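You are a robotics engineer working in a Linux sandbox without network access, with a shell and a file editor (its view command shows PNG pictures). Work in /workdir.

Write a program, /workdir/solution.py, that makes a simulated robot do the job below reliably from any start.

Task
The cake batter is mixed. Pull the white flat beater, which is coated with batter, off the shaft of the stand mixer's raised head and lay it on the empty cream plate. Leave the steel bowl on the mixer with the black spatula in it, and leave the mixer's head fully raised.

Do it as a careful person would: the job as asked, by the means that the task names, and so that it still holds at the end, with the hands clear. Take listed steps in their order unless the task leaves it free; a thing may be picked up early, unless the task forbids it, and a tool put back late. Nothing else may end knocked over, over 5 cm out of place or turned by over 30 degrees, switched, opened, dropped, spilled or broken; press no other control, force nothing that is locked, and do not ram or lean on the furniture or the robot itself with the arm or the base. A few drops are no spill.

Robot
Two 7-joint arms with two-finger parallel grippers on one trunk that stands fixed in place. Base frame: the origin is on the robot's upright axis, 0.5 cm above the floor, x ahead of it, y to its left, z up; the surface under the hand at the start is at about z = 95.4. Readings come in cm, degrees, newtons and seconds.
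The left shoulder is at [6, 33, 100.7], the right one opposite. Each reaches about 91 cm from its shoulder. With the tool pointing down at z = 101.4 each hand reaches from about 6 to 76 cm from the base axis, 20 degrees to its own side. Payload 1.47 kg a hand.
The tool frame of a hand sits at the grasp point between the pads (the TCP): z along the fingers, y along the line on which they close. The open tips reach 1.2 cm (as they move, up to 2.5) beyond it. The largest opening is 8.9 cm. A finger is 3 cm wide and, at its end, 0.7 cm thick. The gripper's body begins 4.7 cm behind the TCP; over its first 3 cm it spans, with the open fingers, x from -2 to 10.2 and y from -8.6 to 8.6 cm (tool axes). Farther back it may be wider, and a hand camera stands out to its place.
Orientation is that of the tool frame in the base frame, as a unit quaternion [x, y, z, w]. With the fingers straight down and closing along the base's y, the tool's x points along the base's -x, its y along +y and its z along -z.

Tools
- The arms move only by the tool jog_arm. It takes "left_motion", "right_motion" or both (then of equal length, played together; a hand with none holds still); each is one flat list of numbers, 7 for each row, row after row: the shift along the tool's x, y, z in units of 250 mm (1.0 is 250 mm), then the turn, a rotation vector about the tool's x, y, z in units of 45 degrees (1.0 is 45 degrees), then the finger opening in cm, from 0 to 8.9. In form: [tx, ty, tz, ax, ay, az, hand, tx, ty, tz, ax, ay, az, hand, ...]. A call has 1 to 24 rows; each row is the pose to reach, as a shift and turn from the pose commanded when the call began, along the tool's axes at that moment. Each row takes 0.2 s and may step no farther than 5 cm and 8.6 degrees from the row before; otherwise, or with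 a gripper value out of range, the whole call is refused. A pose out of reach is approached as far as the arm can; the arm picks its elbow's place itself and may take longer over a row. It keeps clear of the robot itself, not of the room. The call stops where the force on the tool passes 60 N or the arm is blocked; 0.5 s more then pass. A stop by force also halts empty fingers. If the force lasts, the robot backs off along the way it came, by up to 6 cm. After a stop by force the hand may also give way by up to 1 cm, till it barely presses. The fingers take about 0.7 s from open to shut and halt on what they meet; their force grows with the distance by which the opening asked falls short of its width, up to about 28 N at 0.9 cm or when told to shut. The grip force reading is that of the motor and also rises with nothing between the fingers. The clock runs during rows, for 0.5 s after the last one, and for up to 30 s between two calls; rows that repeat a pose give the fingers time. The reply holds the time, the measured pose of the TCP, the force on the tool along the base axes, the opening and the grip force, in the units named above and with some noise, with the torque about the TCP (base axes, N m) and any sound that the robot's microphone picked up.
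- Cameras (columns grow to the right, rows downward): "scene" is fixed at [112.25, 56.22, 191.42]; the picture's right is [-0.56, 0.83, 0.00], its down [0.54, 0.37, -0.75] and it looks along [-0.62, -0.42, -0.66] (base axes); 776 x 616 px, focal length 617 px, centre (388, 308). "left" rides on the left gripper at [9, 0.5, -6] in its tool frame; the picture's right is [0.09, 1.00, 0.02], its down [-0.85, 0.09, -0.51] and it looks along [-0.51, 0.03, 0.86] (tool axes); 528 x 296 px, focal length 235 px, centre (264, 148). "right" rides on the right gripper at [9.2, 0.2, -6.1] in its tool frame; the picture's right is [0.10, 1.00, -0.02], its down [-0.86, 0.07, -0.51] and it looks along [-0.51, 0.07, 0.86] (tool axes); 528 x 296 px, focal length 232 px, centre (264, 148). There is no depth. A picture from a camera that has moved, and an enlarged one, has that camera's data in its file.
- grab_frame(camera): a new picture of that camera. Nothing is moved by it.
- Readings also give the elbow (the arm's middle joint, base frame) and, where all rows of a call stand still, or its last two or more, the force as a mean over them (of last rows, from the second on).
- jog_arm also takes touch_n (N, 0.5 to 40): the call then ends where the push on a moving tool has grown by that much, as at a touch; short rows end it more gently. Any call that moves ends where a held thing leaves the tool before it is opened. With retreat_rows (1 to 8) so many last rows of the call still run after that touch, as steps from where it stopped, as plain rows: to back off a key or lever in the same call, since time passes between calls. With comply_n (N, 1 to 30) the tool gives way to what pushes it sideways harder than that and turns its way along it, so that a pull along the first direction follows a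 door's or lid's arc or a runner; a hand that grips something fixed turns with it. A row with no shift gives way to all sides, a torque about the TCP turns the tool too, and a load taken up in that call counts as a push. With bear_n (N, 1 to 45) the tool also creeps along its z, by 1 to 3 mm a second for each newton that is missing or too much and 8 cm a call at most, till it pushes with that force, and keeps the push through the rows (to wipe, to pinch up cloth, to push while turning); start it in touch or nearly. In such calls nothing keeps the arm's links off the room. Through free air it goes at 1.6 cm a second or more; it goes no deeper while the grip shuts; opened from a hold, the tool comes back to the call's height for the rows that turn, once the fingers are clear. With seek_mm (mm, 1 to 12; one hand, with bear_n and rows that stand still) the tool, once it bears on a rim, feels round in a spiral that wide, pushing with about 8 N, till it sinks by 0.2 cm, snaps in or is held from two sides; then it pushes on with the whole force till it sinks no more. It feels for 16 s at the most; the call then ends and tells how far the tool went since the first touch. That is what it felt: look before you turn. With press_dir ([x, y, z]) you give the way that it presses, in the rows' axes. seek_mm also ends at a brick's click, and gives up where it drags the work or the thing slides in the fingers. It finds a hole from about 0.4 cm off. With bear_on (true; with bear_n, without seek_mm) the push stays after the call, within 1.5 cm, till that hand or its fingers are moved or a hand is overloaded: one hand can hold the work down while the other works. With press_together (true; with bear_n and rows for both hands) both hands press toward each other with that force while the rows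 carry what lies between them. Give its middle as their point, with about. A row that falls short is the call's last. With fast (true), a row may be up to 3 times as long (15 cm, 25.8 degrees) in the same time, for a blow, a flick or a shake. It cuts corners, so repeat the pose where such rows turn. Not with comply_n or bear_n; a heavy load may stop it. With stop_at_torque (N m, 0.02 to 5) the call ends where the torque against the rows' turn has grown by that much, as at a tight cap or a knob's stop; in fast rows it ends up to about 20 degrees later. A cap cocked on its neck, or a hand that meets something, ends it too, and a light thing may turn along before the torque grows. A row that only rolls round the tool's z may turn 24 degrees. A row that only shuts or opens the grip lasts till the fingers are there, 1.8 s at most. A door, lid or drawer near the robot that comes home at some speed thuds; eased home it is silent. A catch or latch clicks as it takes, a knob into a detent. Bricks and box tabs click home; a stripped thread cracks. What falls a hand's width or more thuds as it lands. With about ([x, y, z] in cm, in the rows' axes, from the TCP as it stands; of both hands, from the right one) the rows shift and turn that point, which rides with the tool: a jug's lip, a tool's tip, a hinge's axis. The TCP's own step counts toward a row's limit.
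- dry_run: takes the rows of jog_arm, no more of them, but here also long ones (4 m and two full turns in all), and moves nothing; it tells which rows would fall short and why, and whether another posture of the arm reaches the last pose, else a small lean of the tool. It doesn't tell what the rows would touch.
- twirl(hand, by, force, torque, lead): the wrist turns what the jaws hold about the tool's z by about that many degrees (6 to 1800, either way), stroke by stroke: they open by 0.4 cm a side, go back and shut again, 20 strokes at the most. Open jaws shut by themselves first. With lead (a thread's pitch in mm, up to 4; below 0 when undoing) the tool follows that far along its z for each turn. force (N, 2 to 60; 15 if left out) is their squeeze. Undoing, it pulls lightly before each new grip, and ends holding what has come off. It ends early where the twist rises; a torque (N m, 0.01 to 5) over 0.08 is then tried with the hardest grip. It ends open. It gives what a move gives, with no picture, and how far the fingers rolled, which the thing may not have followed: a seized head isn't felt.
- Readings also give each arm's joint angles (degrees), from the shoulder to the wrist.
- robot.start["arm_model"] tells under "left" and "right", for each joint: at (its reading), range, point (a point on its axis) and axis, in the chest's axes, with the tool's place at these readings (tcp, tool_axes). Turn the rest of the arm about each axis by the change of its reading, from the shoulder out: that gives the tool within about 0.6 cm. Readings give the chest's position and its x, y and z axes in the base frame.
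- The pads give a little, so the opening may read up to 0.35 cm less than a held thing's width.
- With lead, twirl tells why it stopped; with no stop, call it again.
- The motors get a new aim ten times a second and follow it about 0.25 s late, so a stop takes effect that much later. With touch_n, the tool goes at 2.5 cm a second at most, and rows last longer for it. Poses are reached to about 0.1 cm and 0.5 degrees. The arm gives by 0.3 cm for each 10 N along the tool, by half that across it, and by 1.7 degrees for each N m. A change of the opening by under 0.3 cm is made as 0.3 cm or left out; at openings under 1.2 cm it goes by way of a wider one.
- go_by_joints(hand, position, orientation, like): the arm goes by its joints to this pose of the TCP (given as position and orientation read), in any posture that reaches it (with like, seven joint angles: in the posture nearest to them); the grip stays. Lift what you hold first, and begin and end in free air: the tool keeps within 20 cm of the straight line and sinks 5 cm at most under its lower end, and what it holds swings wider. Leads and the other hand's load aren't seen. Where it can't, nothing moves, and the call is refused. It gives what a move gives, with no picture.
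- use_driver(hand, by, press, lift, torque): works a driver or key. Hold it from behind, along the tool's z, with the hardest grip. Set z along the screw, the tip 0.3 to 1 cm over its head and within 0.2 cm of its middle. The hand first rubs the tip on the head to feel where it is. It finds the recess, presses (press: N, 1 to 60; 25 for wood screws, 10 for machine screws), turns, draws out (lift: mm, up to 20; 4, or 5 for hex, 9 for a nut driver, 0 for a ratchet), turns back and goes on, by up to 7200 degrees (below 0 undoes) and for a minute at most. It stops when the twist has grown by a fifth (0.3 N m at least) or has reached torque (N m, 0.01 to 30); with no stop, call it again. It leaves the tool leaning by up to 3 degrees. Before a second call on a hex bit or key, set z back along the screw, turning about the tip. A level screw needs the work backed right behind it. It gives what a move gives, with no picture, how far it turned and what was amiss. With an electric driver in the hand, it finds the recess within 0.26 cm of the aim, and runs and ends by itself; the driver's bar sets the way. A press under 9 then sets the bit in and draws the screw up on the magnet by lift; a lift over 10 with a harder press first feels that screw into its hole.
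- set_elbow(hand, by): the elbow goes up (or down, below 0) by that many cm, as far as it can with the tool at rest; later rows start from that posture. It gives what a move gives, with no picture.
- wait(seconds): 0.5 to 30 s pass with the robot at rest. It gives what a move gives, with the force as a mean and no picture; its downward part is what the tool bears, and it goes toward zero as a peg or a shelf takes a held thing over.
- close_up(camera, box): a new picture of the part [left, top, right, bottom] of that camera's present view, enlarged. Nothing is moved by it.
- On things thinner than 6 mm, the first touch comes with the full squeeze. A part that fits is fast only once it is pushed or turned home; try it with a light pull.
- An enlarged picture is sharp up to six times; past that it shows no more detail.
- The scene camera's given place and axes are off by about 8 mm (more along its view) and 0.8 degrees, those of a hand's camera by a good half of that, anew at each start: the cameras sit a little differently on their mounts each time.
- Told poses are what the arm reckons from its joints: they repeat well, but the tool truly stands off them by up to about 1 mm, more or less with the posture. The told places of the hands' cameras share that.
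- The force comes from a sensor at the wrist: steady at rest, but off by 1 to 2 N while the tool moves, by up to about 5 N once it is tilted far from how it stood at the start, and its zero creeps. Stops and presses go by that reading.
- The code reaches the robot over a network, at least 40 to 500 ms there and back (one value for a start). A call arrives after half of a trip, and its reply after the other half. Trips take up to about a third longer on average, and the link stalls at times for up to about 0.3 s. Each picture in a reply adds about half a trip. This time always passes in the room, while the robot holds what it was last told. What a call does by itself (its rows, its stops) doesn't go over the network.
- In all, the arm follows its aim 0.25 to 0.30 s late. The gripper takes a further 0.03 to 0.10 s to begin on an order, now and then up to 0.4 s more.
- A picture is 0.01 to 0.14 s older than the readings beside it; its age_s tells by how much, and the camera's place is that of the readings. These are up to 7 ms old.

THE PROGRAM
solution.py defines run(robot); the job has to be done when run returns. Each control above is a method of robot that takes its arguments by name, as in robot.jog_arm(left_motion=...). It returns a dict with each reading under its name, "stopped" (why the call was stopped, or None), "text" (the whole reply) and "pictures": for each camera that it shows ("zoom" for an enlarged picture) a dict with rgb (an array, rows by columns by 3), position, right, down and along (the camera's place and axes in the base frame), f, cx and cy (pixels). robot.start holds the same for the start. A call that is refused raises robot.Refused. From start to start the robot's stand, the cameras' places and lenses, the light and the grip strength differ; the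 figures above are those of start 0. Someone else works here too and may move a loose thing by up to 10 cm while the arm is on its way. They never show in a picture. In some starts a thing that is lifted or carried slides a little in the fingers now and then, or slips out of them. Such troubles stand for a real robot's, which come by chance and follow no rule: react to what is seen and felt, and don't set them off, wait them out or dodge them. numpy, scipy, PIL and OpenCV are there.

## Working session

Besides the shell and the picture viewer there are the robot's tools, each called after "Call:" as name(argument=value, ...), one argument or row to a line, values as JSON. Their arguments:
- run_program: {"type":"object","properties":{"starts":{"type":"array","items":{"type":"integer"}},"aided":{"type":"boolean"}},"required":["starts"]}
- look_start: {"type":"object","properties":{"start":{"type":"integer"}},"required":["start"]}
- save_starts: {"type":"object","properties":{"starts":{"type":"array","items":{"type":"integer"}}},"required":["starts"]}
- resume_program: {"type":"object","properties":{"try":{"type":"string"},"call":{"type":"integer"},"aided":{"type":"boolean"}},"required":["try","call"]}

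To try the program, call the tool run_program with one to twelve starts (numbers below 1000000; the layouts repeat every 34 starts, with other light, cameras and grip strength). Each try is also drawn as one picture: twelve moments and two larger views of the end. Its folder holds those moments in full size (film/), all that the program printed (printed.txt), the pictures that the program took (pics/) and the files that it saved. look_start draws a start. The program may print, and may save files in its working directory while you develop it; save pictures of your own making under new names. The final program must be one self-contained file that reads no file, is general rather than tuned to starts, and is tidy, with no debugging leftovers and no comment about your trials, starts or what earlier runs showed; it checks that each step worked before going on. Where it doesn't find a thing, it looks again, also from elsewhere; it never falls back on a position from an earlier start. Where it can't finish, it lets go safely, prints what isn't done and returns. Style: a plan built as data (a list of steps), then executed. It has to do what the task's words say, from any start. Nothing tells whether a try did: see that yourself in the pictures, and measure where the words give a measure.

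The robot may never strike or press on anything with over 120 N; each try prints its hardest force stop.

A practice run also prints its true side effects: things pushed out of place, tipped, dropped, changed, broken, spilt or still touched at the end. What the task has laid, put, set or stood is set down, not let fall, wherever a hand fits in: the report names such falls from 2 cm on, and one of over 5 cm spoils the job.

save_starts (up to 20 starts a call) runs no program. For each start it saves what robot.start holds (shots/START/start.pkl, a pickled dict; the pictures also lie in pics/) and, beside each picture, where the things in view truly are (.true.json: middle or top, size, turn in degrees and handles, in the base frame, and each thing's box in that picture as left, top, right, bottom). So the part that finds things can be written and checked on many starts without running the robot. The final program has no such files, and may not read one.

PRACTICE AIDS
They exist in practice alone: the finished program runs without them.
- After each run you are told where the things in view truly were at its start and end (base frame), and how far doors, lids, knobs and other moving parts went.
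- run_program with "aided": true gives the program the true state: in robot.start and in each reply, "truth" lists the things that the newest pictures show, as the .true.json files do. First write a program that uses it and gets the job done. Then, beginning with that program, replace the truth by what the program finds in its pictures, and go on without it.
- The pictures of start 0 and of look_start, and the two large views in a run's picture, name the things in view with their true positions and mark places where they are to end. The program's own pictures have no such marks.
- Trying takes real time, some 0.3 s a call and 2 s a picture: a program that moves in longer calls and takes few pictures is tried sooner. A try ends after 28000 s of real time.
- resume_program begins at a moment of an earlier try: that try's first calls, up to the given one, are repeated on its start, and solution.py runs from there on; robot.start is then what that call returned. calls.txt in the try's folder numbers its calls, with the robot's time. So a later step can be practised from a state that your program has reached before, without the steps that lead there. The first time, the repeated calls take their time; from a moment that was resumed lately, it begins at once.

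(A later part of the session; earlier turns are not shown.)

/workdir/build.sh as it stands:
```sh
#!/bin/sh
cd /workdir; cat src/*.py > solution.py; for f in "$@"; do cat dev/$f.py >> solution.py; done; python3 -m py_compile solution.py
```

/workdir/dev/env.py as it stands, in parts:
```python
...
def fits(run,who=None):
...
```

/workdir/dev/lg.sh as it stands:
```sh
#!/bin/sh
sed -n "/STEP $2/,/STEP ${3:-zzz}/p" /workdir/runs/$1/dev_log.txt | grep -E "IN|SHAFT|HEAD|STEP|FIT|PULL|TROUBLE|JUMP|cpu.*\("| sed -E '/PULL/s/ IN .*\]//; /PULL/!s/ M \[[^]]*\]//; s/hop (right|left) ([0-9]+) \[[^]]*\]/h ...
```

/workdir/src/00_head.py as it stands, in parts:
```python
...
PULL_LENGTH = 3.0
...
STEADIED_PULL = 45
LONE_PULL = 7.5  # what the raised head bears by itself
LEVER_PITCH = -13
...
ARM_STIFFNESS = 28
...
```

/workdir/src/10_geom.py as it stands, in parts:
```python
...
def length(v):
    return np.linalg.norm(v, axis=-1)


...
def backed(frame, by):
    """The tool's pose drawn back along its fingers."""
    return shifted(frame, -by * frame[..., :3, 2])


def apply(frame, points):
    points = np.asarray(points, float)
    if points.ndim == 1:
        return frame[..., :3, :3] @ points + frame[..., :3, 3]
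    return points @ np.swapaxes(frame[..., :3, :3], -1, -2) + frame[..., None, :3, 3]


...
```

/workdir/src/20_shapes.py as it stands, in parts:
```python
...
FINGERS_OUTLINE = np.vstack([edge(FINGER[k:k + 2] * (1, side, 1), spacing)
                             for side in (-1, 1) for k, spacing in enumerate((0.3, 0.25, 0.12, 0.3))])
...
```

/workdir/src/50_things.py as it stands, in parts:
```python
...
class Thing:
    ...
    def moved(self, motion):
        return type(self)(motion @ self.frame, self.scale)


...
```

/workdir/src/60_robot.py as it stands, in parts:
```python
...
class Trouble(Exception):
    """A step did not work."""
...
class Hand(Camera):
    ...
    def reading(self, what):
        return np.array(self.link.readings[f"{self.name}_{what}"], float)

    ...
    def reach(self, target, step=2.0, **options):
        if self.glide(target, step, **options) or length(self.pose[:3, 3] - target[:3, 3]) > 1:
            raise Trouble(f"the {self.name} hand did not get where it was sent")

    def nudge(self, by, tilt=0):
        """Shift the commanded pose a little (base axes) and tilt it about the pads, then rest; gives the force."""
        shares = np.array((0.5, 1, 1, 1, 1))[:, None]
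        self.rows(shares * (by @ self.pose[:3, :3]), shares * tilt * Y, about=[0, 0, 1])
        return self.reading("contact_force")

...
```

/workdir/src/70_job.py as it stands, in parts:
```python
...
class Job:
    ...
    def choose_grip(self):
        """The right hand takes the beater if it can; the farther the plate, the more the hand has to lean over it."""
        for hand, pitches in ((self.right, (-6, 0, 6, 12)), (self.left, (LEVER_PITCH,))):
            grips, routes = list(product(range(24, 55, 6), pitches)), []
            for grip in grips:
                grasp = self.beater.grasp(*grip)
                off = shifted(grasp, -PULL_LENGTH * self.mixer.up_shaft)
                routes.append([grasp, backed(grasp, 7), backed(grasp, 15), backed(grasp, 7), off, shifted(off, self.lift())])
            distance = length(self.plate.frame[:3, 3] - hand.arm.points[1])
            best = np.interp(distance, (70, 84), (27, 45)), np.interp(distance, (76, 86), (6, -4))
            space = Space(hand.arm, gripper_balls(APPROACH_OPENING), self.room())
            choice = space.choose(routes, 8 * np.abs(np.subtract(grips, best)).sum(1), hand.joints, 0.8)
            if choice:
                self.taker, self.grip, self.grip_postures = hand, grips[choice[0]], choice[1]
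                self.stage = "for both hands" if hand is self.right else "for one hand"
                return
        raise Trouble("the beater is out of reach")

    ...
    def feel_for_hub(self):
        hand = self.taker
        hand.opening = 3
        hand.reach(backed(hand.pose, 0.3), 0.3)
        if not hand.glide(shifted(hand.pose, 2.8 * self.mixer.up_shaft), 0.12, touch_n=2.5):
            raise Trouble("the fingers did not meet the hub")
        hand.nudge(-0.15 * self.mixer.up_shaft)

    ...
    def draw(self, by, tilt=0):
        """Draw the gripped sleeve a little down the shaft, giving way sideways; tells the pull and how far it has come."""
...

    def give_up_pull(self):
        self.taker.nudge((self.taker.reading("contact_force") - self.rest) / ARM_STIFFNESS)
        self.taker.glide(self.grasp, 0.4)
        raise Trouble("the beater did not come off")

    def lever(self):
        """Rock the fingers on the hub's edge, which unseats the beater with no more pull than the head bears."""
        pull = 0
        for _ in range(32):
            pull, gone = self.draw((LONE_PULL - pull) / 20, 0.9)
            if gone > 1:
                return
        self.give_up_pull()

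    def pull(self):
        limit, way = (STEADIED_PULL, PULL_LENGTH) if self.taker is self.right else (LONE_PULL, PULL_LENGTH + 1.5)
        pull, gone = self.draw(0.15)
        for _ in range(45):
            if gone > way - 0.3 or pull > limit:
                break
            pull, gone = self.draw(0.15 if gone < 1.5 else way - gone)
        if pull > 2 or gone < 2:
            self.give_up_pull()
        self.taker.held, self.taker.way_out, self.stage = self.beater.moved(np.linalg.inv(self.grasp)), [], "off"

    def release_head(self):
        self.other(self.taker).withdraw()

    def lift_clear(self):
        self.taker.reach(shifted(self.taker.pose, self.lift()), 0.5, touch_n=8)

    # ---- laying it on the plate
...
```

```bash
cd /workdir && dev/lg.sh 035_start2 "reach for" | tail -n +5 | head -48; dev/lg.sh 035_start36 "grip the" | tail -22; dev/lg.sh 035_start104 "grip the" "carry" | head -40
```

```text
  FIT measure_beater [0.47] [ 0.66  0.   -0.56] tilt -0.0 yaw 0.7
    50 l [70.8, 32.66, 131.42] F [-0.7, -1.0, -0.4] w 4.22 0.0 IN [6.1 0.1 7. ] g [0.5 0.8 0.4]
  FIT measure_beater [0.48 0.51] [ 0.17 -0.01 -0.21] tilt -0.0 yaw -1.8
    53 l [71.1, 32.56, 131.0] F [-1.1, -0.9, -0.4] w 4.22 0.1 IN [ 5.8 -0.   6.6] g [0.5 0.8 0.3]
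    55 l [75.27, 32.4, 129.5] F [-1.0, -0.9, -0.4] w 4.22 0.1 IN [5.8 0.  2.1] g [0.5 0.8 0.3]
STEP feel for the hub t 62.2
    57 l [75.01, 32.38, 129.56] F [-0.9, -0.9, -0.4] w 3.04 0.0 IN [5.8 0.  2.4] g [0.5 0.8 0.3]
    58 l [74.97, 33.63, 130.31] F [-1.1, -1.5, -1.0] w 3.04 0.0 IN [ 7.2 -0.1  2.7] g [0.5 0.8 0.3] stopped in row 16 (left hand): the force
    59 l [75.03, 33.56, 130.21] F [-0.9, -1.0, -0.5] w 3.04 0.0 IN [ 7.1 -0.1  2.6] g [0.5 0.8 0.3]
STEP grip the sleeve t 69.2
    60 l [74.95, 33.48, 130.26] F [-0.7, -1.0, -0.1] w 1.95 19.3 SHAFT 0.2 IN [ 7.  -0.   2.7] g [0.5 0.8 0.3]
  cpu 0.0 (42, -13)
STEP ease the beater out of its seat t 70.6
    61 PULL d [0. 0. 0.] F [-1.2  3.2  0.2] M [ 0.19 -0.07  0.28] w 1.95
    62 PULL d [-0.01  0.01 -0.01] F [2.7 5.4 0.8] M [ 0.19 -0.08  0.31] w 1.95 SHAFT 0.7
    63 PULL d [ 0.    0.01 -0.01] F [ 0.9  6.  -0.5] M [ 0.19 -0.07  0.33] w 1.95 SHAFT 0.8
    64 PULL d [ 0.    0.01 -0.01] F [-0.1  6.4 -0.7] M [ 0.31 -0.3   0.53] w 1.95 SHAFT 1.0
    65 PULL d [-0.01 -0.01 -0.01] F [-0.3  5.6 -0.3] M [ 0.55 -0.23  0.81] w 1.95 SHAFT 1.4
    66 PULL d [-0.01 -0.06 -0.01] F [0.9 6.3 1.4] M [0.51 0.04 0.64] w 1.95 SHAFT 2.4
    67 PULL d [-0.   -0.13 -0.05] F [-0.5  5.4 -0.5] M [ 0.62 -0.08  0.87] w 1.95 SHAFT 3.0
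    68 PULL d [-0.   -0.14 -0.05] F [2.5 6.5 0.7] M [0.78 0.01 0.98] w 1.95 SHAFT 3.4
    69 PULL d [-0.02 -0.2  -0.02] F [ 0.1  6.8 -0.6] M [ 0.51 -0.21  0.86] w 1.95 SHAFT 3.6
    70 PULL d [-0.03 -0.21 -0.02] F [ 0.5  6.6 -0.3] M [ 0.66 -0.24  1.09] w 1.95 SHAFT 4.0
    71 PULL d [-0.03 -0.22 -0.01] F [ 0.6  6.  -0.3] M [ 0.95 -0.18  1.56] w 1.95 SHAFT 4.9
    72 PULL d [-0.03 -0.23 -0.01] F [0.8 5.8 0. ] M [ 1.18 -0.1   1.82] w 1.95 SHAFT 5.1
    73 PULL d [-0.04 -0.25  0.  ] F [-1.7  5.6 -1.2] M [ 1.27 -0.13  1.98] w 1.95 SHAFT 5.2
    74 PULL d [-0.13 -0.44  0.02] F [-2.3  6.   0. ] M [ 0.61 -0.28  0.91] w 1.95 SHAFT 7.8
    75 PULL d [-0.14 -0.45  0.03] F [-0.7  6.1  0.1] M [ 0.79 -0.09  1.35] w 1.95 SHAFT 8.1
    76 PULL d [-0.17 -0.51  0.03] F [-1.2  5.2 -0.4] M [ 0.88 -0.28  1.75] w 1.95 SHAFT 8.6
    77 PULL d [-0.22 -0.56  0.05] F [-0.4  7.1  1.4] M [1.   0.06 1.34] w 1.95 SHAFT 8.4
    78 PULL d [-0.33 -0.64  0.07] F [-2.7  5.8 -0.2] M [ 0.96 -0.24  1.52] w 1.98 SHAFT 8.6
    79 PULL d [-0.35 -0.66  0.08] F [-1.2  6.1 -0. ] M [ 1.14 -0.17  1.51] w 1.98 SHAFT 8.8
    80 PULL d [-0.44 -0.75  0.1 ] F [-2.4  6.8  1.3] M [ 0.97 -0.09  1.04] w 1.95 SHAFT 8.2
    81 PULL d [-0.45 -0.76  0.11] F [-2.4  6.4  0.2] M [ 1.02 -0.19  1.25] w 1.95 SHAFT 8.5
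STEP pull the beater off t 105.6
    82 PULL d [-0.47 -0.78  0.12] F [-0.2  7.3  1.3] M [ 1.03 -0.01  1.16] w 1.95 SHAFT 8.8 heard: pop
    83 PULL d [-0.51 -0.81  0.12] F [1.7 9.1 0.7] M [ 0.84 -0.17  0.9 ] w 1.95
    84 PULL d [-0.52 -0.81  0.13] F [-3.5  6.2 -0.5] M [0.91 0.02 1.05] w 1.95 SHAFT 9.2
    85 PULL d [ 0.22 -1.62 -0.04] F [-1.6 -5.7  3.8] M [ 0.19 -0.02  0.14] w 1.95 SHAFT 8.7
  TROUBLE the beater did not come off
  TROUBLE? MOVED rubber spatula [73.4, 19.6, 113.5] [69.1, 20.2, 115.1] t 115.0
    86 PULL d [ 0.22 -1.61 -0.07] F [ 0.   0.1 -0.1] M [ 0.05 -0.04  0.18] w 3.04
    87 PULL d [-4.18  0.74  1.32] F [-0.1  0.4 -0.1] M [ 0.05 -0.06  0.13] w 3.04
    88 PULL d [-12.36   2.25   3.76] F [ 0.2  0.  -0.4] M [ 0.06 -0.07  0.17] w 3.04
    66 PULL d [-0.   -0.12  0.01] F [3.3 6.7 0.7] M [0.7 0.1 0.8] w 1.95 SHAFT 2.4
    67 PULL d [-0.01 -0.16  0.02] F [-1.3  6.5 -0.5] M [0.76 0.05 0.86] w 1.95 SHAFT 3.2
    68 PULL d [-0.02 -0.19  0.03] F [-0.8  6.2 -0.7] M [ 0.86 -0.01  1.04] w 1.95 SHAFT 3.7
    69 PULL d [-0.04 -0.23  0.03] F [ 1.2  6.3 -0.4] M [0.79 0.12 0.91] w 1.95 SHAFT 4.4
    70 PULL d [-0.05 -0.25  0.03] F [-1.6  5.  -1. ] M [ 1.   -0.02  1.35] w 1.95 SHAFT 4.8
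    71 PULL d [-0.1  -0.34  0.03] F [-0.6  6.3  0.2] M [ 0.85 -0.02  1.06] w 1.95 SHAFT 5.4
    72 PULL d [-0.13 -0.56  0.03] F [-2.4  5.8  0.3] M [ 0.3  -0.05  0.4 ] w 1.95 SHAFT 6.4
    73 PULL d [-0.14 -0.57  0.04] F [-1.1  6.2  0.1] M [ 0.43 -0.    0.57] w 1.95 SHAFT 7.2
    74 PULL d [-0.15 -0.59  0.05] F [2.9 6.1 0.9] M [0.7  0.06 1.1 ] w 1.95 SHAFT 8.0
    75 PULL d [-0.19 -0.61  0.06] F [-3.1  5.4 -0.6] M [ 0.67 -0.03  1.06] w 1.95 SHAFT 8.9
    76 PULL d [-0.24 -0.66  0.07] F [-1.3  6.5  0.4] M [0.96 0.01 1.05] w 1.95 SHAFT 8.5
    77 PULL d [-0.3  -0.76  0.11] F [-0.9  7.1 -0.1] M [ 0.88 -0.01  0.77] w 1.95 SHAFT 8.4
STEP pull the beater off t 124.8
    78 PULL d [-0.33 -0.77  0.12] F [-1.6  7.4 -0. ] M [0.74 0.04 0.64] w 1.95
    79 PULL d [-0.34 -0.8   0.12] F [0.9 9.2 0.7] M [ 0.57 -0.03  0.51] w 1.95 SHAFT 8.1
    80 PULL d [-0.36 -0.79  0.11] F [-0.7  6.6  0.1] M [0.64 0.1  0.53] w 1.95 SHAFT 7.9
    81 PULL d [ 0.14 -1.85  0.14] F [-1.9 -7.   3.8] M [ 0.1   0.03 -0.04] w 1.95 SHAFT 4.0 heard: pop
  TROUBLE the beater did not come off
  TROUBLE? MOVED rubber spatula [73.4, 19.6, 113.5] [74.2, 18.7, 113.9] t 135.6
    82 PULL d [ 0.14 -1.8   0.13] F [ 0.1  0.2 -0. ] M [0.02 0.05 0.02] w 3.0
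    83 PULL d [-4.86  0.71  1.33] F [-0.2  0.  -0.4] M [ 0.02 -0.01  0.06] w 3.0
    84 PULL d [-14.16   2.24   3.63] F [ 0.   0.3 -0.1] M [0.02 0.03 0.01] w 3.0
STEP grip the sleeve t 68.3
    57 l [74.69, 33.64, 130.29] F [-0.8, -0.6, 0.6] w 2.04 27.6 SHAFT 0.4 IN [ 7.1 -0.   2.9] g [0.5 0.8 0.3]
  cpu 0.0 (36, -13)
STEP ease the beater out of its seat t 69.8
    58 PULL d [0. 0. 0.] F [0.3 3.7 1.4] M [-0.05 -0.3   0.04] w 2.04 SHAFT 0.2
    59 PULL d [-0.01  0.   -0.  ] F [0.4 5.4 1.5] M [-0.08 -0.22  0.1 ] w 2.04 SHAFT 0.5
    60 PULL d [-0.03 -0.04  0.  ] F [0.8 5.6 1.4] M [ 0.   -0.25  0.1 ] w 2.01 HEAD 56.9 SHAFT -0.1
    61 PULL d [-0.03 -0.04  0.  ] F [1.2 5.9 1.9] M [ 0.02 -0.18  0.16] w 2.01 SHAFT 0.1
    62 PULL d [-0.02 -0.04  0.  ] F [0.9 6.3 1. ] M [ 0.07 -0.24  0.25] w 2.01 SHAFT 0.3
    63 PULL d [-0.03 -0.07  0.01] F [0.3 6.6 0.6] M [ 0.25 -0.16  0.4 ] w 2.01 SHAFT 0.7
    64 PULL d [-0.02 -0.12 -0.  ] F [0.3 6.3 0.5] M [ 0.28 -0.29  0.53] w 2.01 SHAFT 1.1
    65 PULL d [-0.03 -0.17  0.  ] F [0.1 5.8 0.4] M [ 0.3  -0.3   0.53] w 2.01 SHAFT 2.2
    66 PULL d [-0.02 -0.19 -0.01] F [0.4 6.4 0.6] M [ 0.31 -0.31  0.59] w 2.01 SHAFT 2.5
    67 PULL d [-0.04 -0.26 -0.01] F [0.  5.8 0.4] M [ 0.34 -0.28  0.6 ] w 2.01 SHAFT 3.2
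    68 PULL d [-0.04 -0.28 -0.01] F [0.6 6.9 0.3] M [ 0.4  -0.18  0.59] w 2.01 SHAFT 3.4
    69 PULL d [-0.05 -0.33  0.  ] F [ 0.1  6.4 -0.3] M [ 0.36 -0.24  0.66] w 2.01 SHAFT 4.7
    70 PULL d [-0.07 -0.43 -0.02] F [-0.5  5.6 -0.2] M [ 0.19 -0.19  0.38] w 2.01
    71 PULL d [-0.05 -0.49 -0.03] F [0.3 6.1 0.3] M [ 0.13 -0.2   0.25] w 2.01 SHAFT 4.8
    72 PULL d [ 0.01 -1.44  0.1 ] F [-1.4 -0.8  1.3] M [ 0.09 -0.09  0.02] w 2.01 HEAD 57.0 SHAFT 4.7 heard: pop
STEP pull the beater off t 94.9
    73 PULL d [-0.03 -1.46  0.16] F [-1.8 -0.   0.6] M [ 0.1  -0.08  0.06] w 2.01
    74 PULL d [-0.14 -4.28  0.23] F [ 0.1 -0.1  0.6] M [ 0.1  -0.13  0.07] w 2.01
STEP lift the beater clear t 98.2
    75 l [74.76, 27.95, 134.22] F [-1.0, 0.5, -2.7] w 2.01 28.2 IN [6.8 0.  3.5] g [0.4 0.8 0.4]
STEP see how the beater is held t 101.5
  FIT measure_held [0.48 0.52] [ 0.03  0.14 -0.11] tilt 0.2 yaw -0.2
  FIT   pitch -18 roll 37 grip at [-0.24 -0.37  0.33]
STEP make way t 101.5
STEP carry the beater to the plate t 111.0
```

```bash
cd /workdir && python3 - <<'E'
p='src/70_job.py'; s=open(p).read()
a=s.index("    def give_up_pull(self):"); b=s.index("    def release_head(self):")
s=s[:a]+'''    def give_up_pull(self):
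        """Push the beater home again, so that it can be let go."""
        for _ in range(4):
            self.taker.nudge(apply(self.grasp, Z) - apply(self.taker.pose, Z) + (self.taker.reading("contact_force") - self.rest) / ARM_STIFFNESS)
        raise Trouble("the beater did not come off")

    def lever(self):
        """Rock the fingers on the hub's edge, which unseats the beater with no more pull than the head bears."""
        pull = gone = angle = 0
        for mark in (0.6, 0.8, 1.0, 1.2):
            while gone < mark and angle < 25 and length(self.taker.reading("moment")) < 3:
                pull, gone = self.draw((LONE_PULL - pull) / 20, 0.9)
                angle += 0.9
            for _ in range(4):
                if gone > 1 and pull < 3:
                    return
                pull, gone = self.draw((LONE_PULL - pull) / 20, -1.5)
                angle -= 1.5

    def pull(self):
        limit, way = (STEADIED_PULL, PULL_LENGTH) if self.taker is self.right else (LONE_PULL + 1, PULL_LENGTH + 1.5)
        pull, gone = self.draw(0.15)
        for _ in range(45):
            if gone > way - 0.3 or pull > limit:
                break
            pull, gone = self.draw(0.15 if gone < 1.5 else way - gone)
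        if pull > 2 or gone < 2:
            self.give_up_pull()
        self.taker.held, self.taker.way_out, self.stage = self.beater.moved(np.linalg.inv(self.grasp)), [], "off"

'''+s[b:]
s=s.replace('''        for hand, pitches in ((self.right, (-6, 0, 6, 12)), (self.left, (LEVER_PITCH,))):
            grips, routes = list(product(range(24, 55, 6), pitches)), []
''','''        for hand, rolls, pitches in ((self.right, range(24, 55, 6), (-6, 0, 6, 12)), (self.left, (18, 24, 30), (LEVER_PITCH,))):
            grips, routes = list(product(rolls, pitches)), []
''')
s=s.replace("hand.reach(backed(hand.pose, 0.3), 0.3)","hand.reach(backed(hand.pose, 0.5), 0.3)")
open(p,'w').write(s)
E
./build.sh once wrap
```

```text
(no output)
```

Call:
run_program(
  starts=[2,36,138,172],
  aided=true,
)

```text
start 2: the program ran to its end; ended at 159 s after 123 calls; force stops 0; side effects: none; picture: runs/036_start2/film.png
truly, at the start (base frame, cm): flat beater middle [76.1, 27.4, 126.0], turned 50.0 degrees; cream side plate middle [80.6, -9.0, 98.3], turned 51.0 degrees; vanilla bottle cap middle [54.9, -62.6, 114.7], turned 176.0 degrees; vanilla bottle middle [54.9, -62.6, 105.6], turned 176.0 degrees; wire whisk middle [66.1, -34.0, 98.8], turned 114.0 degrees
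truly, at the end (base frame, cm): flat beater middle [80.6, -8.7, 98.6], turned -61.0 degrees; cream side plate middle [80.6, -9.0, 98.3], turned 50.0 degrees; rubber spatula middle [73.4, 19.6, 113.5], turned -109.0 degrees; plastic chopping board middle [72.7, -14.5, 96.7], turned 85.0 degrees; steel mixing bowl middle [76.1, 26.0, 108.6], turned 84.0 degrees; vanilla bottle cap middle [54.9, -62.6, 114.7], turned 176.0 degrees; mixer gear hub middle [75.9, 35.3, 133.0], turned to 1.5 degrees (shut 0.0, open 360.0); wire whisk middle [66.1, -34.0, 98.8], turned 114.0 degrees; stand mixer middle [75.8, 35.8, 108.3], turned 92.0 degrees; vanilla bottle middle [54.9, -62.6, 105.6], turned 176.0 degrees
truly, parts that move: beater shaft turns from 0 (shut) to 360 (open) degrees: 0 at the start, 0 to 3.6 on the way, 3.6 at the end; mixer gear hub turns from 0 (shut) to 360 (open) degrees: 0 at the start, 0 to 1.5 on the way, 1.5 at the end; mixer head turns from 0 (shut) to 57 (open) degrees: 57 at the start, 56.7 to 57 on the way, 57 at the end; mixer speed dial turns from 0 (shut) to 180 (open) degrees: 0 at the start, 0 to 0 on the way, 0 at the end

start 36: the program ran to its end; ended at 198 s after 125 calls; force stops 0; side effects: none; picture: runs/036_start36/film.png
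truly, at the start (base frame, cm): flat beater middle [76.1, 27.4, 126.0], turned 50.0 degrees; cream side plate middle [80.6, -9.0, 98.3], turned 51.0 degrees; vanilla bottle cap middle [54.9, -62.6, 114.7], turned 176.0 degrees; vanilla bottle middle [54.9, -62.6, 105.6], turned 176.0 degrees; wire whisk middle [66.1, -33.9, 98.8], turned 114.0 degrees; beater shaft middle [75.9, 34.3, 130.5], turned to 0.0 degrees (shut 0.0, open 360.0); mixer gear hub middle [75.9, 35.3, 133.0], turned to 0.0 degrees (shut 0.0, open 360.0); rubber spatula middle [73.4, 19.6, 113.5], turned -109.0 degrees
truly, at the end (base frame, cm): flat beater middle [80.7, -9.3, 98.6], turned -56.0 degrees; cream side plate middle [80.5, -9.1, 98.3], turned 48.0 degrees; rubber spatula middle [73.4, 19.6, 113.5], turned -109.0 degrees; plastic chopping board middle [72.7, -14.5, 96.7], turned 85.0 degrees; wire whisk middle [66.1, -33.9, 98.8], turned 114.0 degrees; steel mixing bowl middle [76.1, 26.0, 108.6], turned 84.0 degrees; beater shaft middle [75.9, 34.3, 130.5], turned to 0.3 degrees (shut 0.0, open 360.0); mixer gear hub middle [75.9, 35.3, 133.0], turned to 0.1 degrees (shut 0.0, open 360.0)
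truly, parts that move: beater shaft turns from 0 (shut) to 360 (open) degrees: 0 at the start, -1 to 0.5 on the way, 0.3 at the end; mixer gear hub turns from 0 (shut) to 360 (open) degrees: 0 at the start, -0.4 to 0.2 on the way, 0.1 at the end; mixer head turns from 0 (shut) to 57 (open) degrees: 57 at the start, 56.8 to 57 on the way, 57 at the end; mixer speed dial turns from 0 (shut) to 180 (open) degrees: 0 at the start, 0 to 0 on the way, 0 at the end

start 138: the program ran to its end; ended at 59 s after 52 calls; force stops 0; side effects: mixer planet was changed; mixer shaft was changed; picture: runs/036_start138/film.png
truly, at the start (base frame, cm): flat beater middle [76.1, 27.4, 126.0], turned 50.0 degrees; cream side plate middle [80.6, -9.0, 98.3], turned 51.0 degrees; vanilla bottle middle [54.9, -62.6, 105.6], turned 176.0 degrees; wire whisk middle [66.1, -33.9, 98.8], turned 114.0 degrees
truly, at the end (base frame, cm): flat beater middle [76.4, 27.7, 125.6], turned 92.0 degrees; cream side plate middle [80.6, -9.0, 98.3], turned 51.0 degrees; mixer gear hub middle [75.9, 35.3, 133.0], turned to -19.8 degrees (shut 0.0, open 360.0); beater shaft middle [76.4, 34.3, 130.6], turned to -47.6 degrees (shut 0.0, open 360.0); mixer head middle [75.6, 46.2, 129.3], turned to 57.0 degrees (shut 0.0, open 57.0); mixer speed dial middle [83.0, 47.1, 131.1], turned to 0.0 degrees (shut 0.0, open 180.0); rubber spatula middle [73.4, 19.6, 113.5], turned -109.0 degrees; steel mixing bowl middle [76.1, 26.0, 108.6], turned 84.0 degrees; stand mixer middle [75.8, 35.8, 108.3], turned 92.0 degrees; wire whisk middle [66.1, -33.9, 98.8], turned 114.0 degrees; plastic chopping board middle [72.7, -14.5, 96.7], turned 85.0 degrees; striped dish cloth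 middle [61.6, 59.8, 96.4], its own corners [[68.2, 51.5, 96.2], [68.3, 52.1, 96.4], [68.0, 52.2, 96.5], [67.5, 51.8, 96.7]], 26% lying open; ring biscuit middle [80.0, 69.0, 110.1], turned -73.0 degrees; ring biscuit middle [82.5, 69.9, 113.7], turned 113.0 degrees; ring biscuit middle [79.7, 71.4, 112.1], turned 73.0 degrees
truly, parts that move: mixer gear hub turns from 0 (shut) to 360 (open) degrees: 0 at the start, -19.8 to 0 on the way, -19.8 at the end; beater shaft turns from 0 (shut) to 360 (open) degrees: 0 at the start, -47.6 to 0 on the way, -47.6 at the end; mixer head turns from 0 (shut) to 57 (open) degrees: 57 at the start, 57 to 57 on the way, 57 at the end; mixer speed dial turns from 0 (shut) to 180 (open) degrees: 0 at the start, 0 to 0 on the way, 0 at the end
could not grip the sleeve: the fingers did not close on the sleeve
not done: unseen

start 172: the program ran to its end; ended at 152 s after 112 calls; force stops 0; side effects: mixer shaft was changed; picture: runs/036_start172/film.png
truly, at the start (base frame, cm): flat beater middle [76.1, 27.4, 126.0], turned 50.0 degrees; cream side plate middle [80.6, -9.0, 98.3], turned 51.0 degrees; vanilla bottle cap middle [54.9, -62.6, 114.7], turned 176.0 degrees; vanilla bottle middle [54.9, -62.6, 105.6], turned 176.0 degrees; wire whisk middle [66.1, -33.9, 98.8], turned 114.0 degrees
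truly, at the end (base frame, cm): flat beater middle [80.9, -9.3, 98.6], turned -61.0 degrees; cream side plate middle [80.6, -9.1, 98.3], turned 51.0 degrees; rubber spatula middle [73.4, 19.6, 113.5], turned -109.0 degrees; plastic chopping board middle [72.7, -14.5, 96.7], turned 85.0 degrees; vanilla bottle cap middle [54.9, -62.6, 114.7], turned 176.0 degrees; steel mixing bowl middle [76.1, 26.0, 108.6], turned 84.0 degrees; wire whisk middle [66.1, -33.9, 98.8], turned 114.0 degrees; beater shaft middle [75.8, 34.3, 130.5], turned to 9.3 degrees (shut 0.0, open 360.0); mixer gear hub middle [75.9, 35.3, 133.0], turned to 3.9 degrees (shut 0.0, open 360.0)
truly, parts that move: mixer gear hub turns from 0 (shut) to 360 (open) degrees: 0 at the start, 0 to 3.9 on the way, 3.9 at the end; beater shaft turns from 0 (shut) to 360 (open) degrees: 0 at the start, -0.1 to 9.3 on the way, 9.3 at the end; mixer head turns from 0 (shut) to 57 (open) degrees: 57 at the start, 56.7 to 57 on the way, 57 at the end; mixer speed dial turns from 0 (shut) to 180 (open) degrees: 0 at the start, 0 to 0 on the way, 0 at the end
```

```bash
cd /workdir && dev/lg.sh 036_start138 "find the mixer" | grep -v hop | head -40; dev/lg.sh 036_start172 "grip the" "lift" | cut -c1-100; dev/lg.sh 036_start36 "grip the" "lift" | cut -c1-100;  grep -h "pitch" runs/036_start{2,36,172}/dev_log.txt
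```

```text
STEP find the mixer t 0.0
  FIT calibrate [0.84 0.85] [-0.58  0.18  0.59]
  FIT calibrate [0.49 0.54] [ 0.42  0.04 -1.2 ]
  FIT find_mixer [0.64 0.41 0.57] [ 0.16  0.52 -0.28] hd 0.4 s 0.997
  FIT find_mixer [0.65 0.55 0.61] [-0.17  0.51 -0.13] hd -0.1 s 1.002
STEP find the plate t 7.8
  FIT calibrate [0.83 0.85 0.86] [-0.57  0.19  0.6 ]
  FIT spot_plate [0.87 0.88 1.  ] [ 0.01  0.03 -0.26] s 1.010
  FIT align [0.72] [-0.02 -0.28 -1.31]
STEP choose a grip t 26.2
  cpu 0.2 (24, -13)
STEP reach for the beater's sleeve t 26.2
  FIT calibrate [0.5  0.53 0.58] [ 0.42  0.03 -1.2 ]
  FIT measure_beater [0.68] [-1.25 -0.13  0.54] tilt -0.0 yaw 0.2
    39 l [68.2, 33.28, 129.65] F [-0.8, -0.2, -1.3] w 4.25 0.0 IN [5.2 0.  9.1] g [0.5 0.8 0.1]
  FIT measure_beater [0.68 0.62] [-1.24 -0.1   0.55] tilt -0.0 yaw -0.3
    42 l [69.2, 33.16, 129.61] F [-0.9, -0.3, -0.7] w 4.25 0.0 IN [5.3 0.  8.1] g [0.5 0.8 0.1]
    44 l [73.64, 32.29, 129.25] F [-1.3, -0.2, -1.0] w 4.25 0.0 IN [5.3 0.1 3.6] g [0.5 0.8 0.1]
STEP feel for the hub t 45.0
    46 l [73.14, 32.47, 129.29] F [-0.8, -0.1, -0.9] w 3.04 0.1 IN [5.3 0.7 4.2] g [0.5 0.8 0.1]
    47 l [73.07, 34.09, 130.41] F [-0.9, -1.5, -1.2] w 3.04 0.0 IN [7.2 0.7 4.6] g [0.5 0.8 0.1] stopped in row 20 (left hand): the force on
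    48 l [73.02, 33.93, 130.29] F [-1.1, -0.1, -1.1] w 3.04 0.0 IN [7.  0.7 4.6] g [0.5 0.8 0.1]
STEP grip the sleeve t 52.2
    49 l [73.02, 33.92, 130.29] F [-1.2, -0.5, -0.9] w 0.0 20.7 SHAFT -47.6 IN [7.  0.6 4.8] g [0.5 0.8 0.1]
  TROUBLE the fingers did not close on the sleeve
  cpu 0.0 (24, -13)
    50 l [73.02, 33.93, 130.28] F [-0.9, -0.5, -0.7] w 3.01 0.0 IN [7.  0.6 4.8] g [0.5 0.8 0.1]
    51 l [68.22, 33.45, 129.72] F [-0.8, 0.0, -1.0] w 3.01 0.0 IN [5.3 0.4 9.4] g [0.5 0.8 0.1]
STEP grip the sleeve t 55.8
    46 l [74.42, 33.74, 130.04] F [0.0, -1.3, 2.3] w 1.96 27.8 IN [6.9 0.  3.2] g [0.5 0.8 0.1]
  cpu 0.0 (24, -13)
STEP ease the beater out of its seat t 57.3
    47 PULL d [0. 0. 0.] F [-1.5  2.5  2.5] M [0.04 0.01 0.08] w 1.96 SHAFT -0.1
    48 PULL d [-0.01  0.   -0.  ] F [1.2 5.5 2. ] M [ 0.01 -0.06  0.12] w 1.96 SHAFT 0.2
    49 PULL d [-0.01 -0.01 -0.01] F [2.7 6.  2.1] M [ 0.04 -0.06  0.22] w 1.96 HEAD 56.9 SHAFT 0.9
    50 PULL d [0. 0. 0.] F [-0.   5.8  1.4] M [ 0.03 -0.07  0.3 ] w 1.96
    51 PULL d [0. 0. 0.] F [2.  6.6 1.9] M [ 0.01 -0.11  0.4 ] w 1.96 HEAD 56.8 SHAFT 1.2
    52 PULL d [0.   0.01 0.  ] F [-1.2  5.8  0.6] M [-0.04  0.01  0.47] w 1.96 SHAFT 1.0
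    53 PULL d [ 0.    0.01 -0.01] F [0.5 6.7 1.3] M [-0.01 -0.03  0.57] w 1.96 SHAFT 1.5
    54 PULL d [0. 0. 0.] F [0.4 6.4 0.9] M [ 0.09 -0.04  0.78] w 1.96 SHAFT 2.2
    55 PULL d [-0.   -0.01  0.01] F [1.3 6.7 0.6] M [ 0.2  -0.11  0.96] w 1.96 SHAFT 2.9
    56 PULL d [ 0.04 -0.06  0.  ] F [-1.1  6.1  0.1] M [ 0.27 -0.24  0.93] w 1.96 SHAFT 4.0
    57 PULL d [ 0.04 -0.07  0.01] F [1.3 6.3 0.8] M [ 0.33 -0.2   1.1 ] w 1.96 SHAFT 4.8
    58 PULL d [ 0.04 -0.08  0.01] F [-1.1  5.9  0.3] M [ 0.39 -0.23  1.33] w 1.96 SHAFT 5.4
    59 PULL d [ 0.04 -0.15  0.04] F [0.2 7.  0.3] M [ 0.32 -0.02  0.91] w 1.96 SHAFT 7.5
    60 PULL d [ 0.04 -0.15  0.04] F [1.7 6.2 1. ] M [ 0.39 -0.17  1.34] w 1.96 SHAFT 8.0
    61 PULL d [-0.02 -0.69  0.03] F [-3.7  4.3 -1.1] M [ 0.12 -0.02  0.04] w 1.96 HEAD 56.7 SHAFT 9.
    62 PULL d [-0.04 -1.47  0.23] F [-0.  -0.5 -0. ] M [ 0.12 -0.02 -0.  ] w 1.96 HEAD 57.0 heard: p
STEP pull the beater off t 85.0
    63 PULL d [-0.08 -1.54  0.25] F [-0.3 -0.3 -0.4] M [ 0.1  -0.05 -0.  ] w 1.96
    64 PULL d [-0.1  -4.37  0.27] F [-0.  -0.5 -0.2] M [ 0.12 -0.03 -0.01] w 1.96
STEP lift the beater clear t 88.4
STEP grip the sleeve t 83.2
    57 l [74.41, 33.72, 130.19] F [0.3, -0.8, 0.6] w 1.99 27.8 IN [ 7.1 -0.1  3.2] g [0.5 0.8 0.2]
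  cpu 0.0 (30, -13)
STEP ease the beater out of its seat t 85.2
    58 PULL d [0. 0. 0.] F [0.1 3.2 1.5] M [0.09 0.01 0.18] w 1.99
    59 PULL d [0. 0. 0.] F [-0.   5.8  1.8] M [0.1  0.04 0.19] w 1.99 SHAFT 0.3
    60 PULL d [ 0.01  0.01 -0.01] F [-1.7  6.7  1.1] M [0.18 0.04 0.28] w 1.99 HEAD 56.9 SHAFT 0.1
    61 PULL d [ 0.01 -0.    0.  ] F [1.6 6.7 1.1] M [0.16 0.03 0.29] w 1.99 SHAFT 0.2
    62 PULL d [0.02 0.01 0.  ] F [1.3 6.6 1.1] M [0.21 0.02 0.35] w 1.99 SHAFT 0.3
    63 PULL d [ 0.03 -0.02  0.  ] F [-0.6  7.2  0.1] M [ 0.17 -0.05  0.4 ] w 1.99 HEAD 56.8 SHAFT 0.
    64 PULL d [ 0.04 -0.08 -0.02] F [1.9 5.  2.1] M [0.48 0.19 0.54] w 1.99 SHAFT -0.2
    65 PULL d [ 0.05 -0.12 -0.02] F [-0.1  6.6  1.2] M [ 0.22 -0.12  0.37] w 1.99 SHAFT -0.6
    66 PULL d [ 0.06 -0.12 -0.02] F [-1.5  5.9 -1.8] M [ 0.29 -0.07  0.8 ] w 1.99 HEAD 56.9 SHAFT -0
    67 PULL d [ 0.09 -0.18 -0.  ] F [1.6 5.7 1.3] M [0.62 0.19 0.86] w 1.99 HEAD 56.8 SHAFT -1.0
    68 PULL d [ 0.09 -0.23 -0.  ] F [1.8 6.2 1.7] M [0.52 0.12 0.69] w 1.99 SHAFT -0.8
    69 PULL d [ 0.07 -0.28  0.01] F [-0.2  6.4  0.5] M [0.45 0.01 0.84] w 1.99 SHAFT -0.5
    70 PULL d [ 0.08 -0.39  0.01] F [ 1.2  6.  -0.5] M [0.26 0.01 0.42] w 1.99 SHAFT -0.0
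    71 PULL d [ 0.07 -0.44  0.01] F [ 0.8  6.  -0.2] M [0.38 0.1  0.53] w 1.99 SHAFT 0.3
    72 PULL d [ 0.05 -0.52 -0.02] F [ 1.2  6.8 -0.6] M [0.16 0.02 0.2 ] w 1.99 SHAFT 0.5
    73 PULL d [ 0.07 -0.88 -0.03] F [-0.5  4.7 -1. ] M [0.16 0.03 0.12] w 1.99 SHAFT 0.3
    74 PULL d [ 0.01 -1.54  0.16] F [-0.  -0.4 -0. ] M [0.17 0.06 0.07] w 1.99 HEAD 57.0 heard: pop
STEP pull the beater off t 118.6
    75 PULL d [-0.01 -1.69  0.2 ] F [ 0.1 -0.1  0.1] M [0.16 0.06 0.03] w 1.99
    76 PULL d [ 0.03 -4.34  0.18] F [ 0.  -0.1 -0.2] M [0.15 0.03 0.04] w 1.99
STEP lift the beater clear t 122.5
  FIT   pitch -14 roll 31 grip at [-0.57 -0.37  0.7 ]
  FIT   pitch -15 roll 28 grip at [-0.52 -0.32  0.28]
  FIT   pitch -17 roll 29 grip at [-0.29 -0.11  0.26]
  FIT   pitch -15 roll 27 grip at [-0.59 -0.13  0.39]
  FIT   pitch -14 roll 23 grip at [-0.5  -0.14  0.32]
  FIT   pitch -16 roll 21 grip at [-0.38 -0.12  0.27]
```

```bash
cd /workdir && cat > dev/t.py <<'E'
exec(open('/workdir/dev/env.py').read())
ims=[]
for run,k in (('036_start138',-1),('036_start2',0),('036_start138',0),('036_start172',-1)):
    f=fits(run,'calibrate')[k]; v=f['views'][-1]; print(f['result'][0][:3,3],f['result'][2], v.frame[:3,3], v.f)
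    ims.append(Image.fromarray(draw(v,FINGERS_OUTLINE,f['result'][0],1,k=2)))
m=Image.new('RGB',(2*ims[0].width,2*ims[0].height))
for i,im in enumerate(ims): m.paste(im,((i%2)*im.width,(i//2)*im.height))
m.save('pics/w1.png')
E
python3 dev/t.py; ls shots
```

```text
[ 0.42  0.03 -1.2 ] [0.5  0.53 0.58] [ 9.48 -0.19 -6.48] 234.1
[ 1.12 -0.13 -1.63] [0.61 0.65] [ 9.1   0.47 -6.04] 203.2
[-0.58  0.18  0.59] [0.84 0.85] [ 8.46 -0.56 -6.19] 231.9
[-0.11 -0.01 -0.31] [0.85 0.89 0.88] [ 9.31 -0.47 -6.28] 200.8
0
1
10
104
11
117
12
13
138
14
15
16
17
18
19
2
3
34
35
36
37
4
41
44
46
49
5
52
6
7
70
8
83
9
```

View /workdir/pics/w1.png

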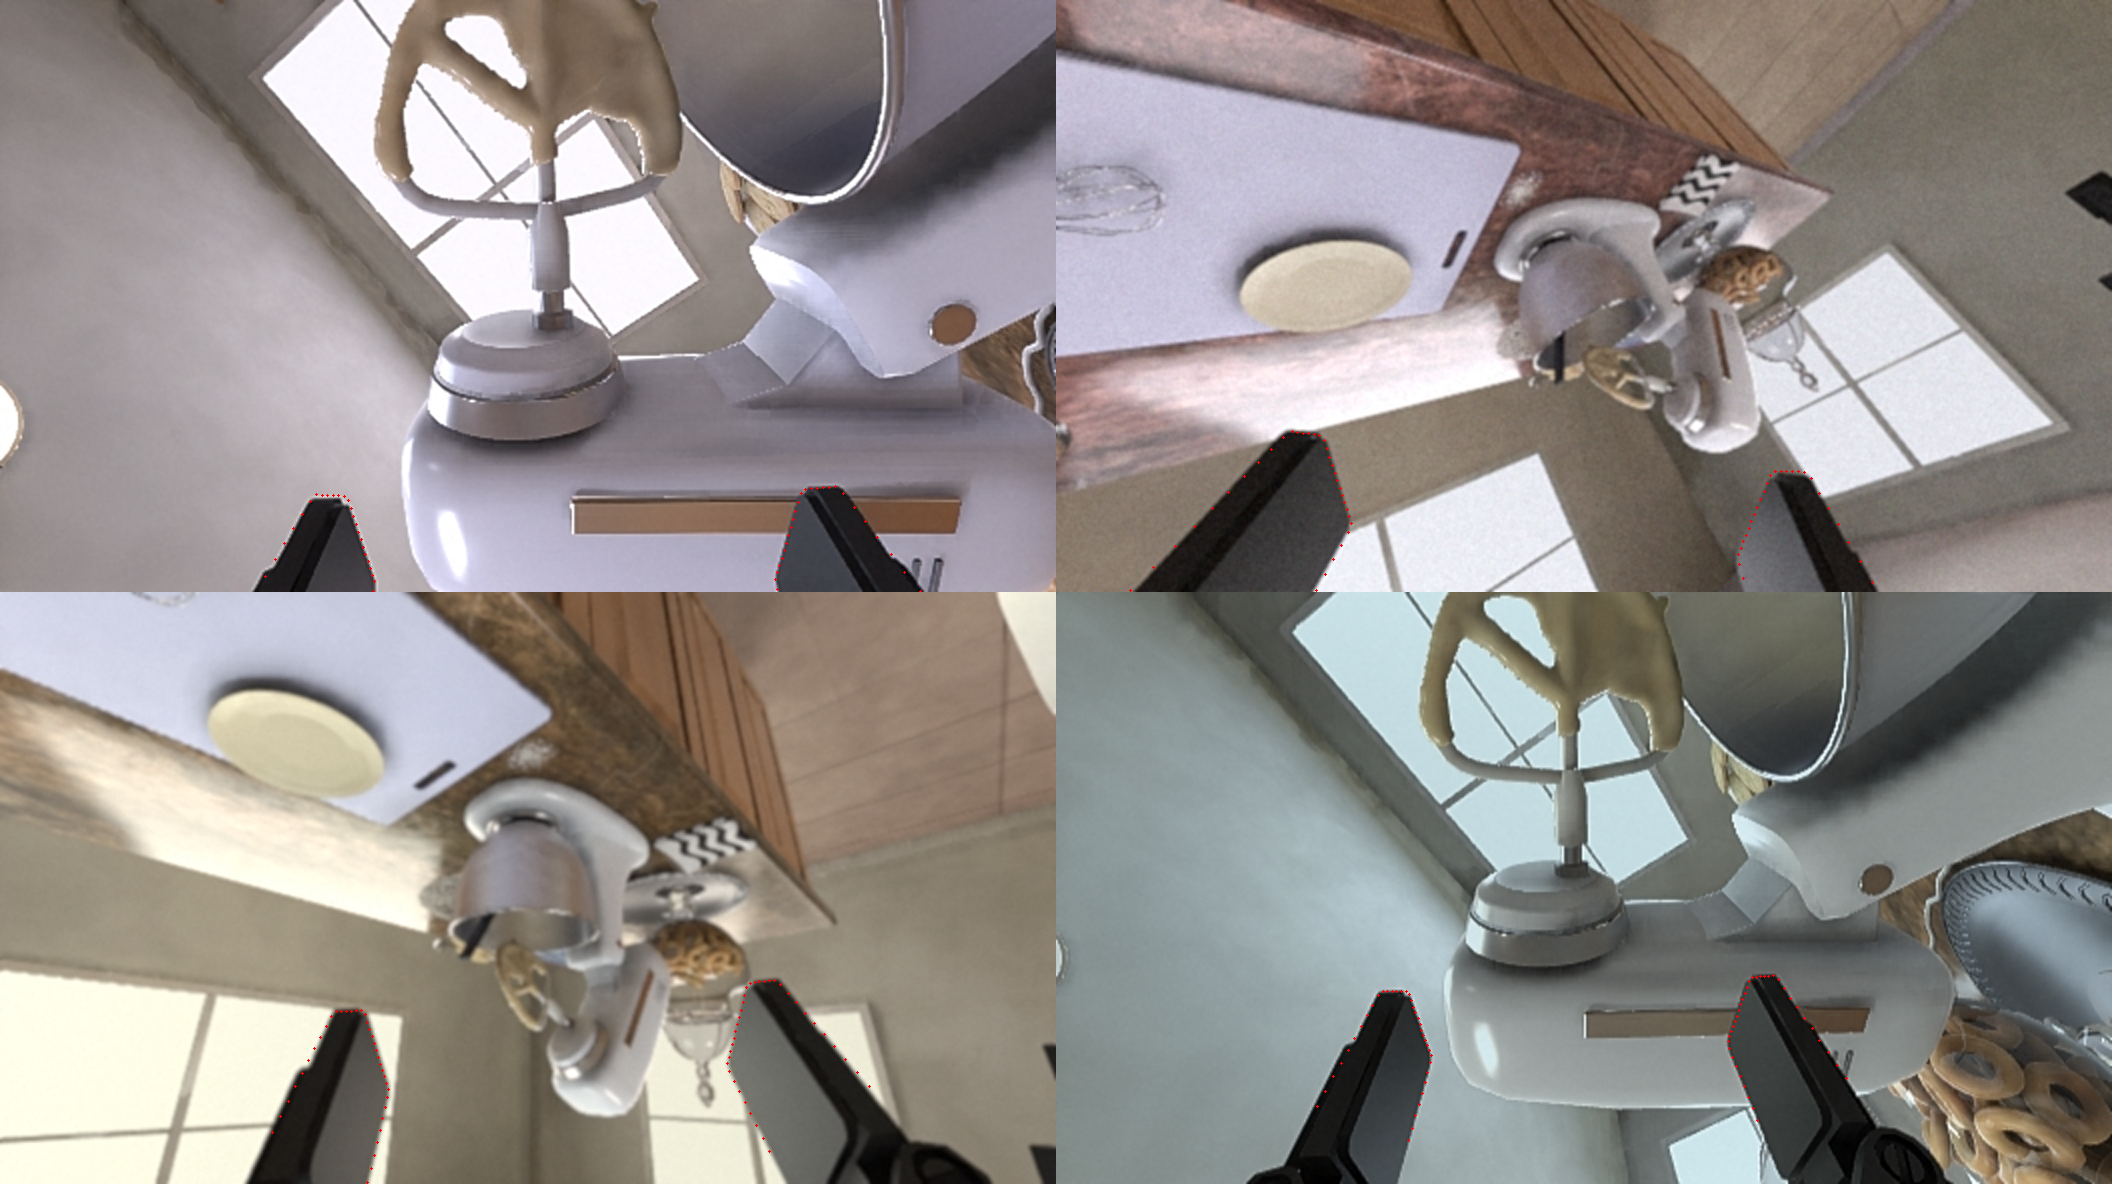

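Call:
save_starts(
  starts=[204,205,206,207,208,209,210,211,212,213,214,215,216,217,218,219,220,221,222,223],
)

```text
shots/204: start.pkl, pics/000_scene.true.json, pics/000_right.true.json, pics/000_left.true.json
shots/205: start.pkl, pics/000_scene.true.json, pics/000_right.true.json, pics/000_left.true.json
shots/206: start.pkl, pics/000_scene.true.json, pics/000_right.true.json, pics/000_left.true.json
shots/207: start.pkl, pics/000_scene.true.json, pics/000_right.true.json, pics/000_left.true.json
shots/208: start.pkl, pics/000_scene.true.json, pics/000_right.true.json, pics/000_left.true.json
shots/209: start.pkl, pics/000_scene.true.json, pics/000_right.true.json, pics/000_left.true.json
shots/210: start.pkl, pics/000_scene.true.json, pics/000_right.true.json, pics/000_left.true.json
shots/211: start.pkl, pics/000_scene.true.json, pics/000_right.true.json, pics/000_left.true.json
shots/212: start.pkl, pics/000_scene.true.json, pics/000_right.true.json, pics/000_left.true.json
shots/213: start.pkl, pics/000_scene.true.json, pics/000_right.true.json, pics/000_left.true.json
shots/214: start.pkl, pics/000_scene.true.json, pics/000_right.true.json, pics/000_left.true.json
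shots/215: start.pkl, pics/000_scene.true.json, pics/000_right.true.json, pics/000_left.true.json
shots/216: start.pkl, pics/000_scene.true.json, pics/000_right.true.json, pics/000_left.true.json
shots/217: start.pkl, pics/000_scene.true.json, pics/000_right.true.json, pics/000_left.true.json
shots/218: start.pkl, pics/000_scene.true.json, pics/000_right.true.json, pics/000_left.true.json
shots/219: start.pkl, pics/000_scene.true.json, pics/000_right.true.json, pics/000_left.true.json
shots/220: start.pkl, pics/000_scene.true.json, pics/000_right.true.json, pics/000_left.true.json
shots/221: start.pkl, pics/000_scene.true.json, pics/000_right.true.json, pics/000_left.true.json
shots/222: start.pkl, pics/000_scene.true.json, pics/000_right.true.json, pics/000_left.true.json
shots/223: start.pkl, pics/000_scene.true.json, pics/000_right.true.json, pics/000_left.true.json
```

Call:
save_starts(
  starts=[238,239,240,241,242,243,244,245,246,247,248,249,250,251,252,253,254,255,256,257],
)

```text
shots/238: start.pkl, pics/000_scene.true.json, pics/000_right.true.json, pics/000_left.true.json
shots/239: start.pkl, pics/000_scene.true.json, pics/000_right.true.json, pics/000_left.true.json
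shots/240: start.pkl, pics/000_scene.true.json, pics/000_right.true.json, pics/000_left.true.json
shots/241: start.pkl, pics/000_scene.true.json, pics/000_right.true.json, pics/000_left.true.json
shots/242: start.pkl, pics/000_scene.true.json, pics/000_right.true.json, pics/000_left.true.json
shots/243: start.pkl, pics/000_scene.true.json, pics/000_right.true.json, pics/000_left.true.json
shots/244: start.pkl, pics/000_scene.true.json, pics/000_right.true.json, pics/000_left.true.json
shots/245: start.pkl, pics/000_scene.true.json, pics/000_right.true.json, pics/000_left.true.json
shots/246: start.pkl, pics/000_scene.true.json, pics/000_right.true.json, pics/000_left.true.json
shots/247: start.pkl, pics/000_scene.true.json, pics/000_right.true.json, pics/000_left.true.json
shots/248: start.pkl, pics/000_scene.true.json, pics/000_right.true.json, pics/000_left.true.json
shots/249: start.pkl, pics/000_scene.true.json, pics/000_right.true.json, pics/000_left.true.json
shots/250: start.pkl, pics/000_scene.true.json, pics/000_right.true.json, pics/000_left.true.json
shots/251: start.pkl, pics/000_scene.true.json, pics/000_right.true.json, pics/000_left.true.json
shots/252: start.pkl, pics/000_scene.true.json, pics/000_right.true.json, pics/000_left.true.json
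shots/253: start.pkl, pics/000_scene.true.json, pics/000_right.true.json, pics/000_left.true.json
shots/254: start.pkl, pics/000_scene.true.json, pics/000_right.true.json, pics/000_left.true.json
shots/255: start.pkl, pics/000_scene.true.json, pics/000_right.true.json, pics/000_left.true.json
shots/256: start.pkl, pics/000_scene.true.json, pics/000_right.true.json, pics/000_left.true.json
shots/257: start.pkl, pics/000_scene.true.json, pics/000_right.true.json, pics/000_left.true.json
```

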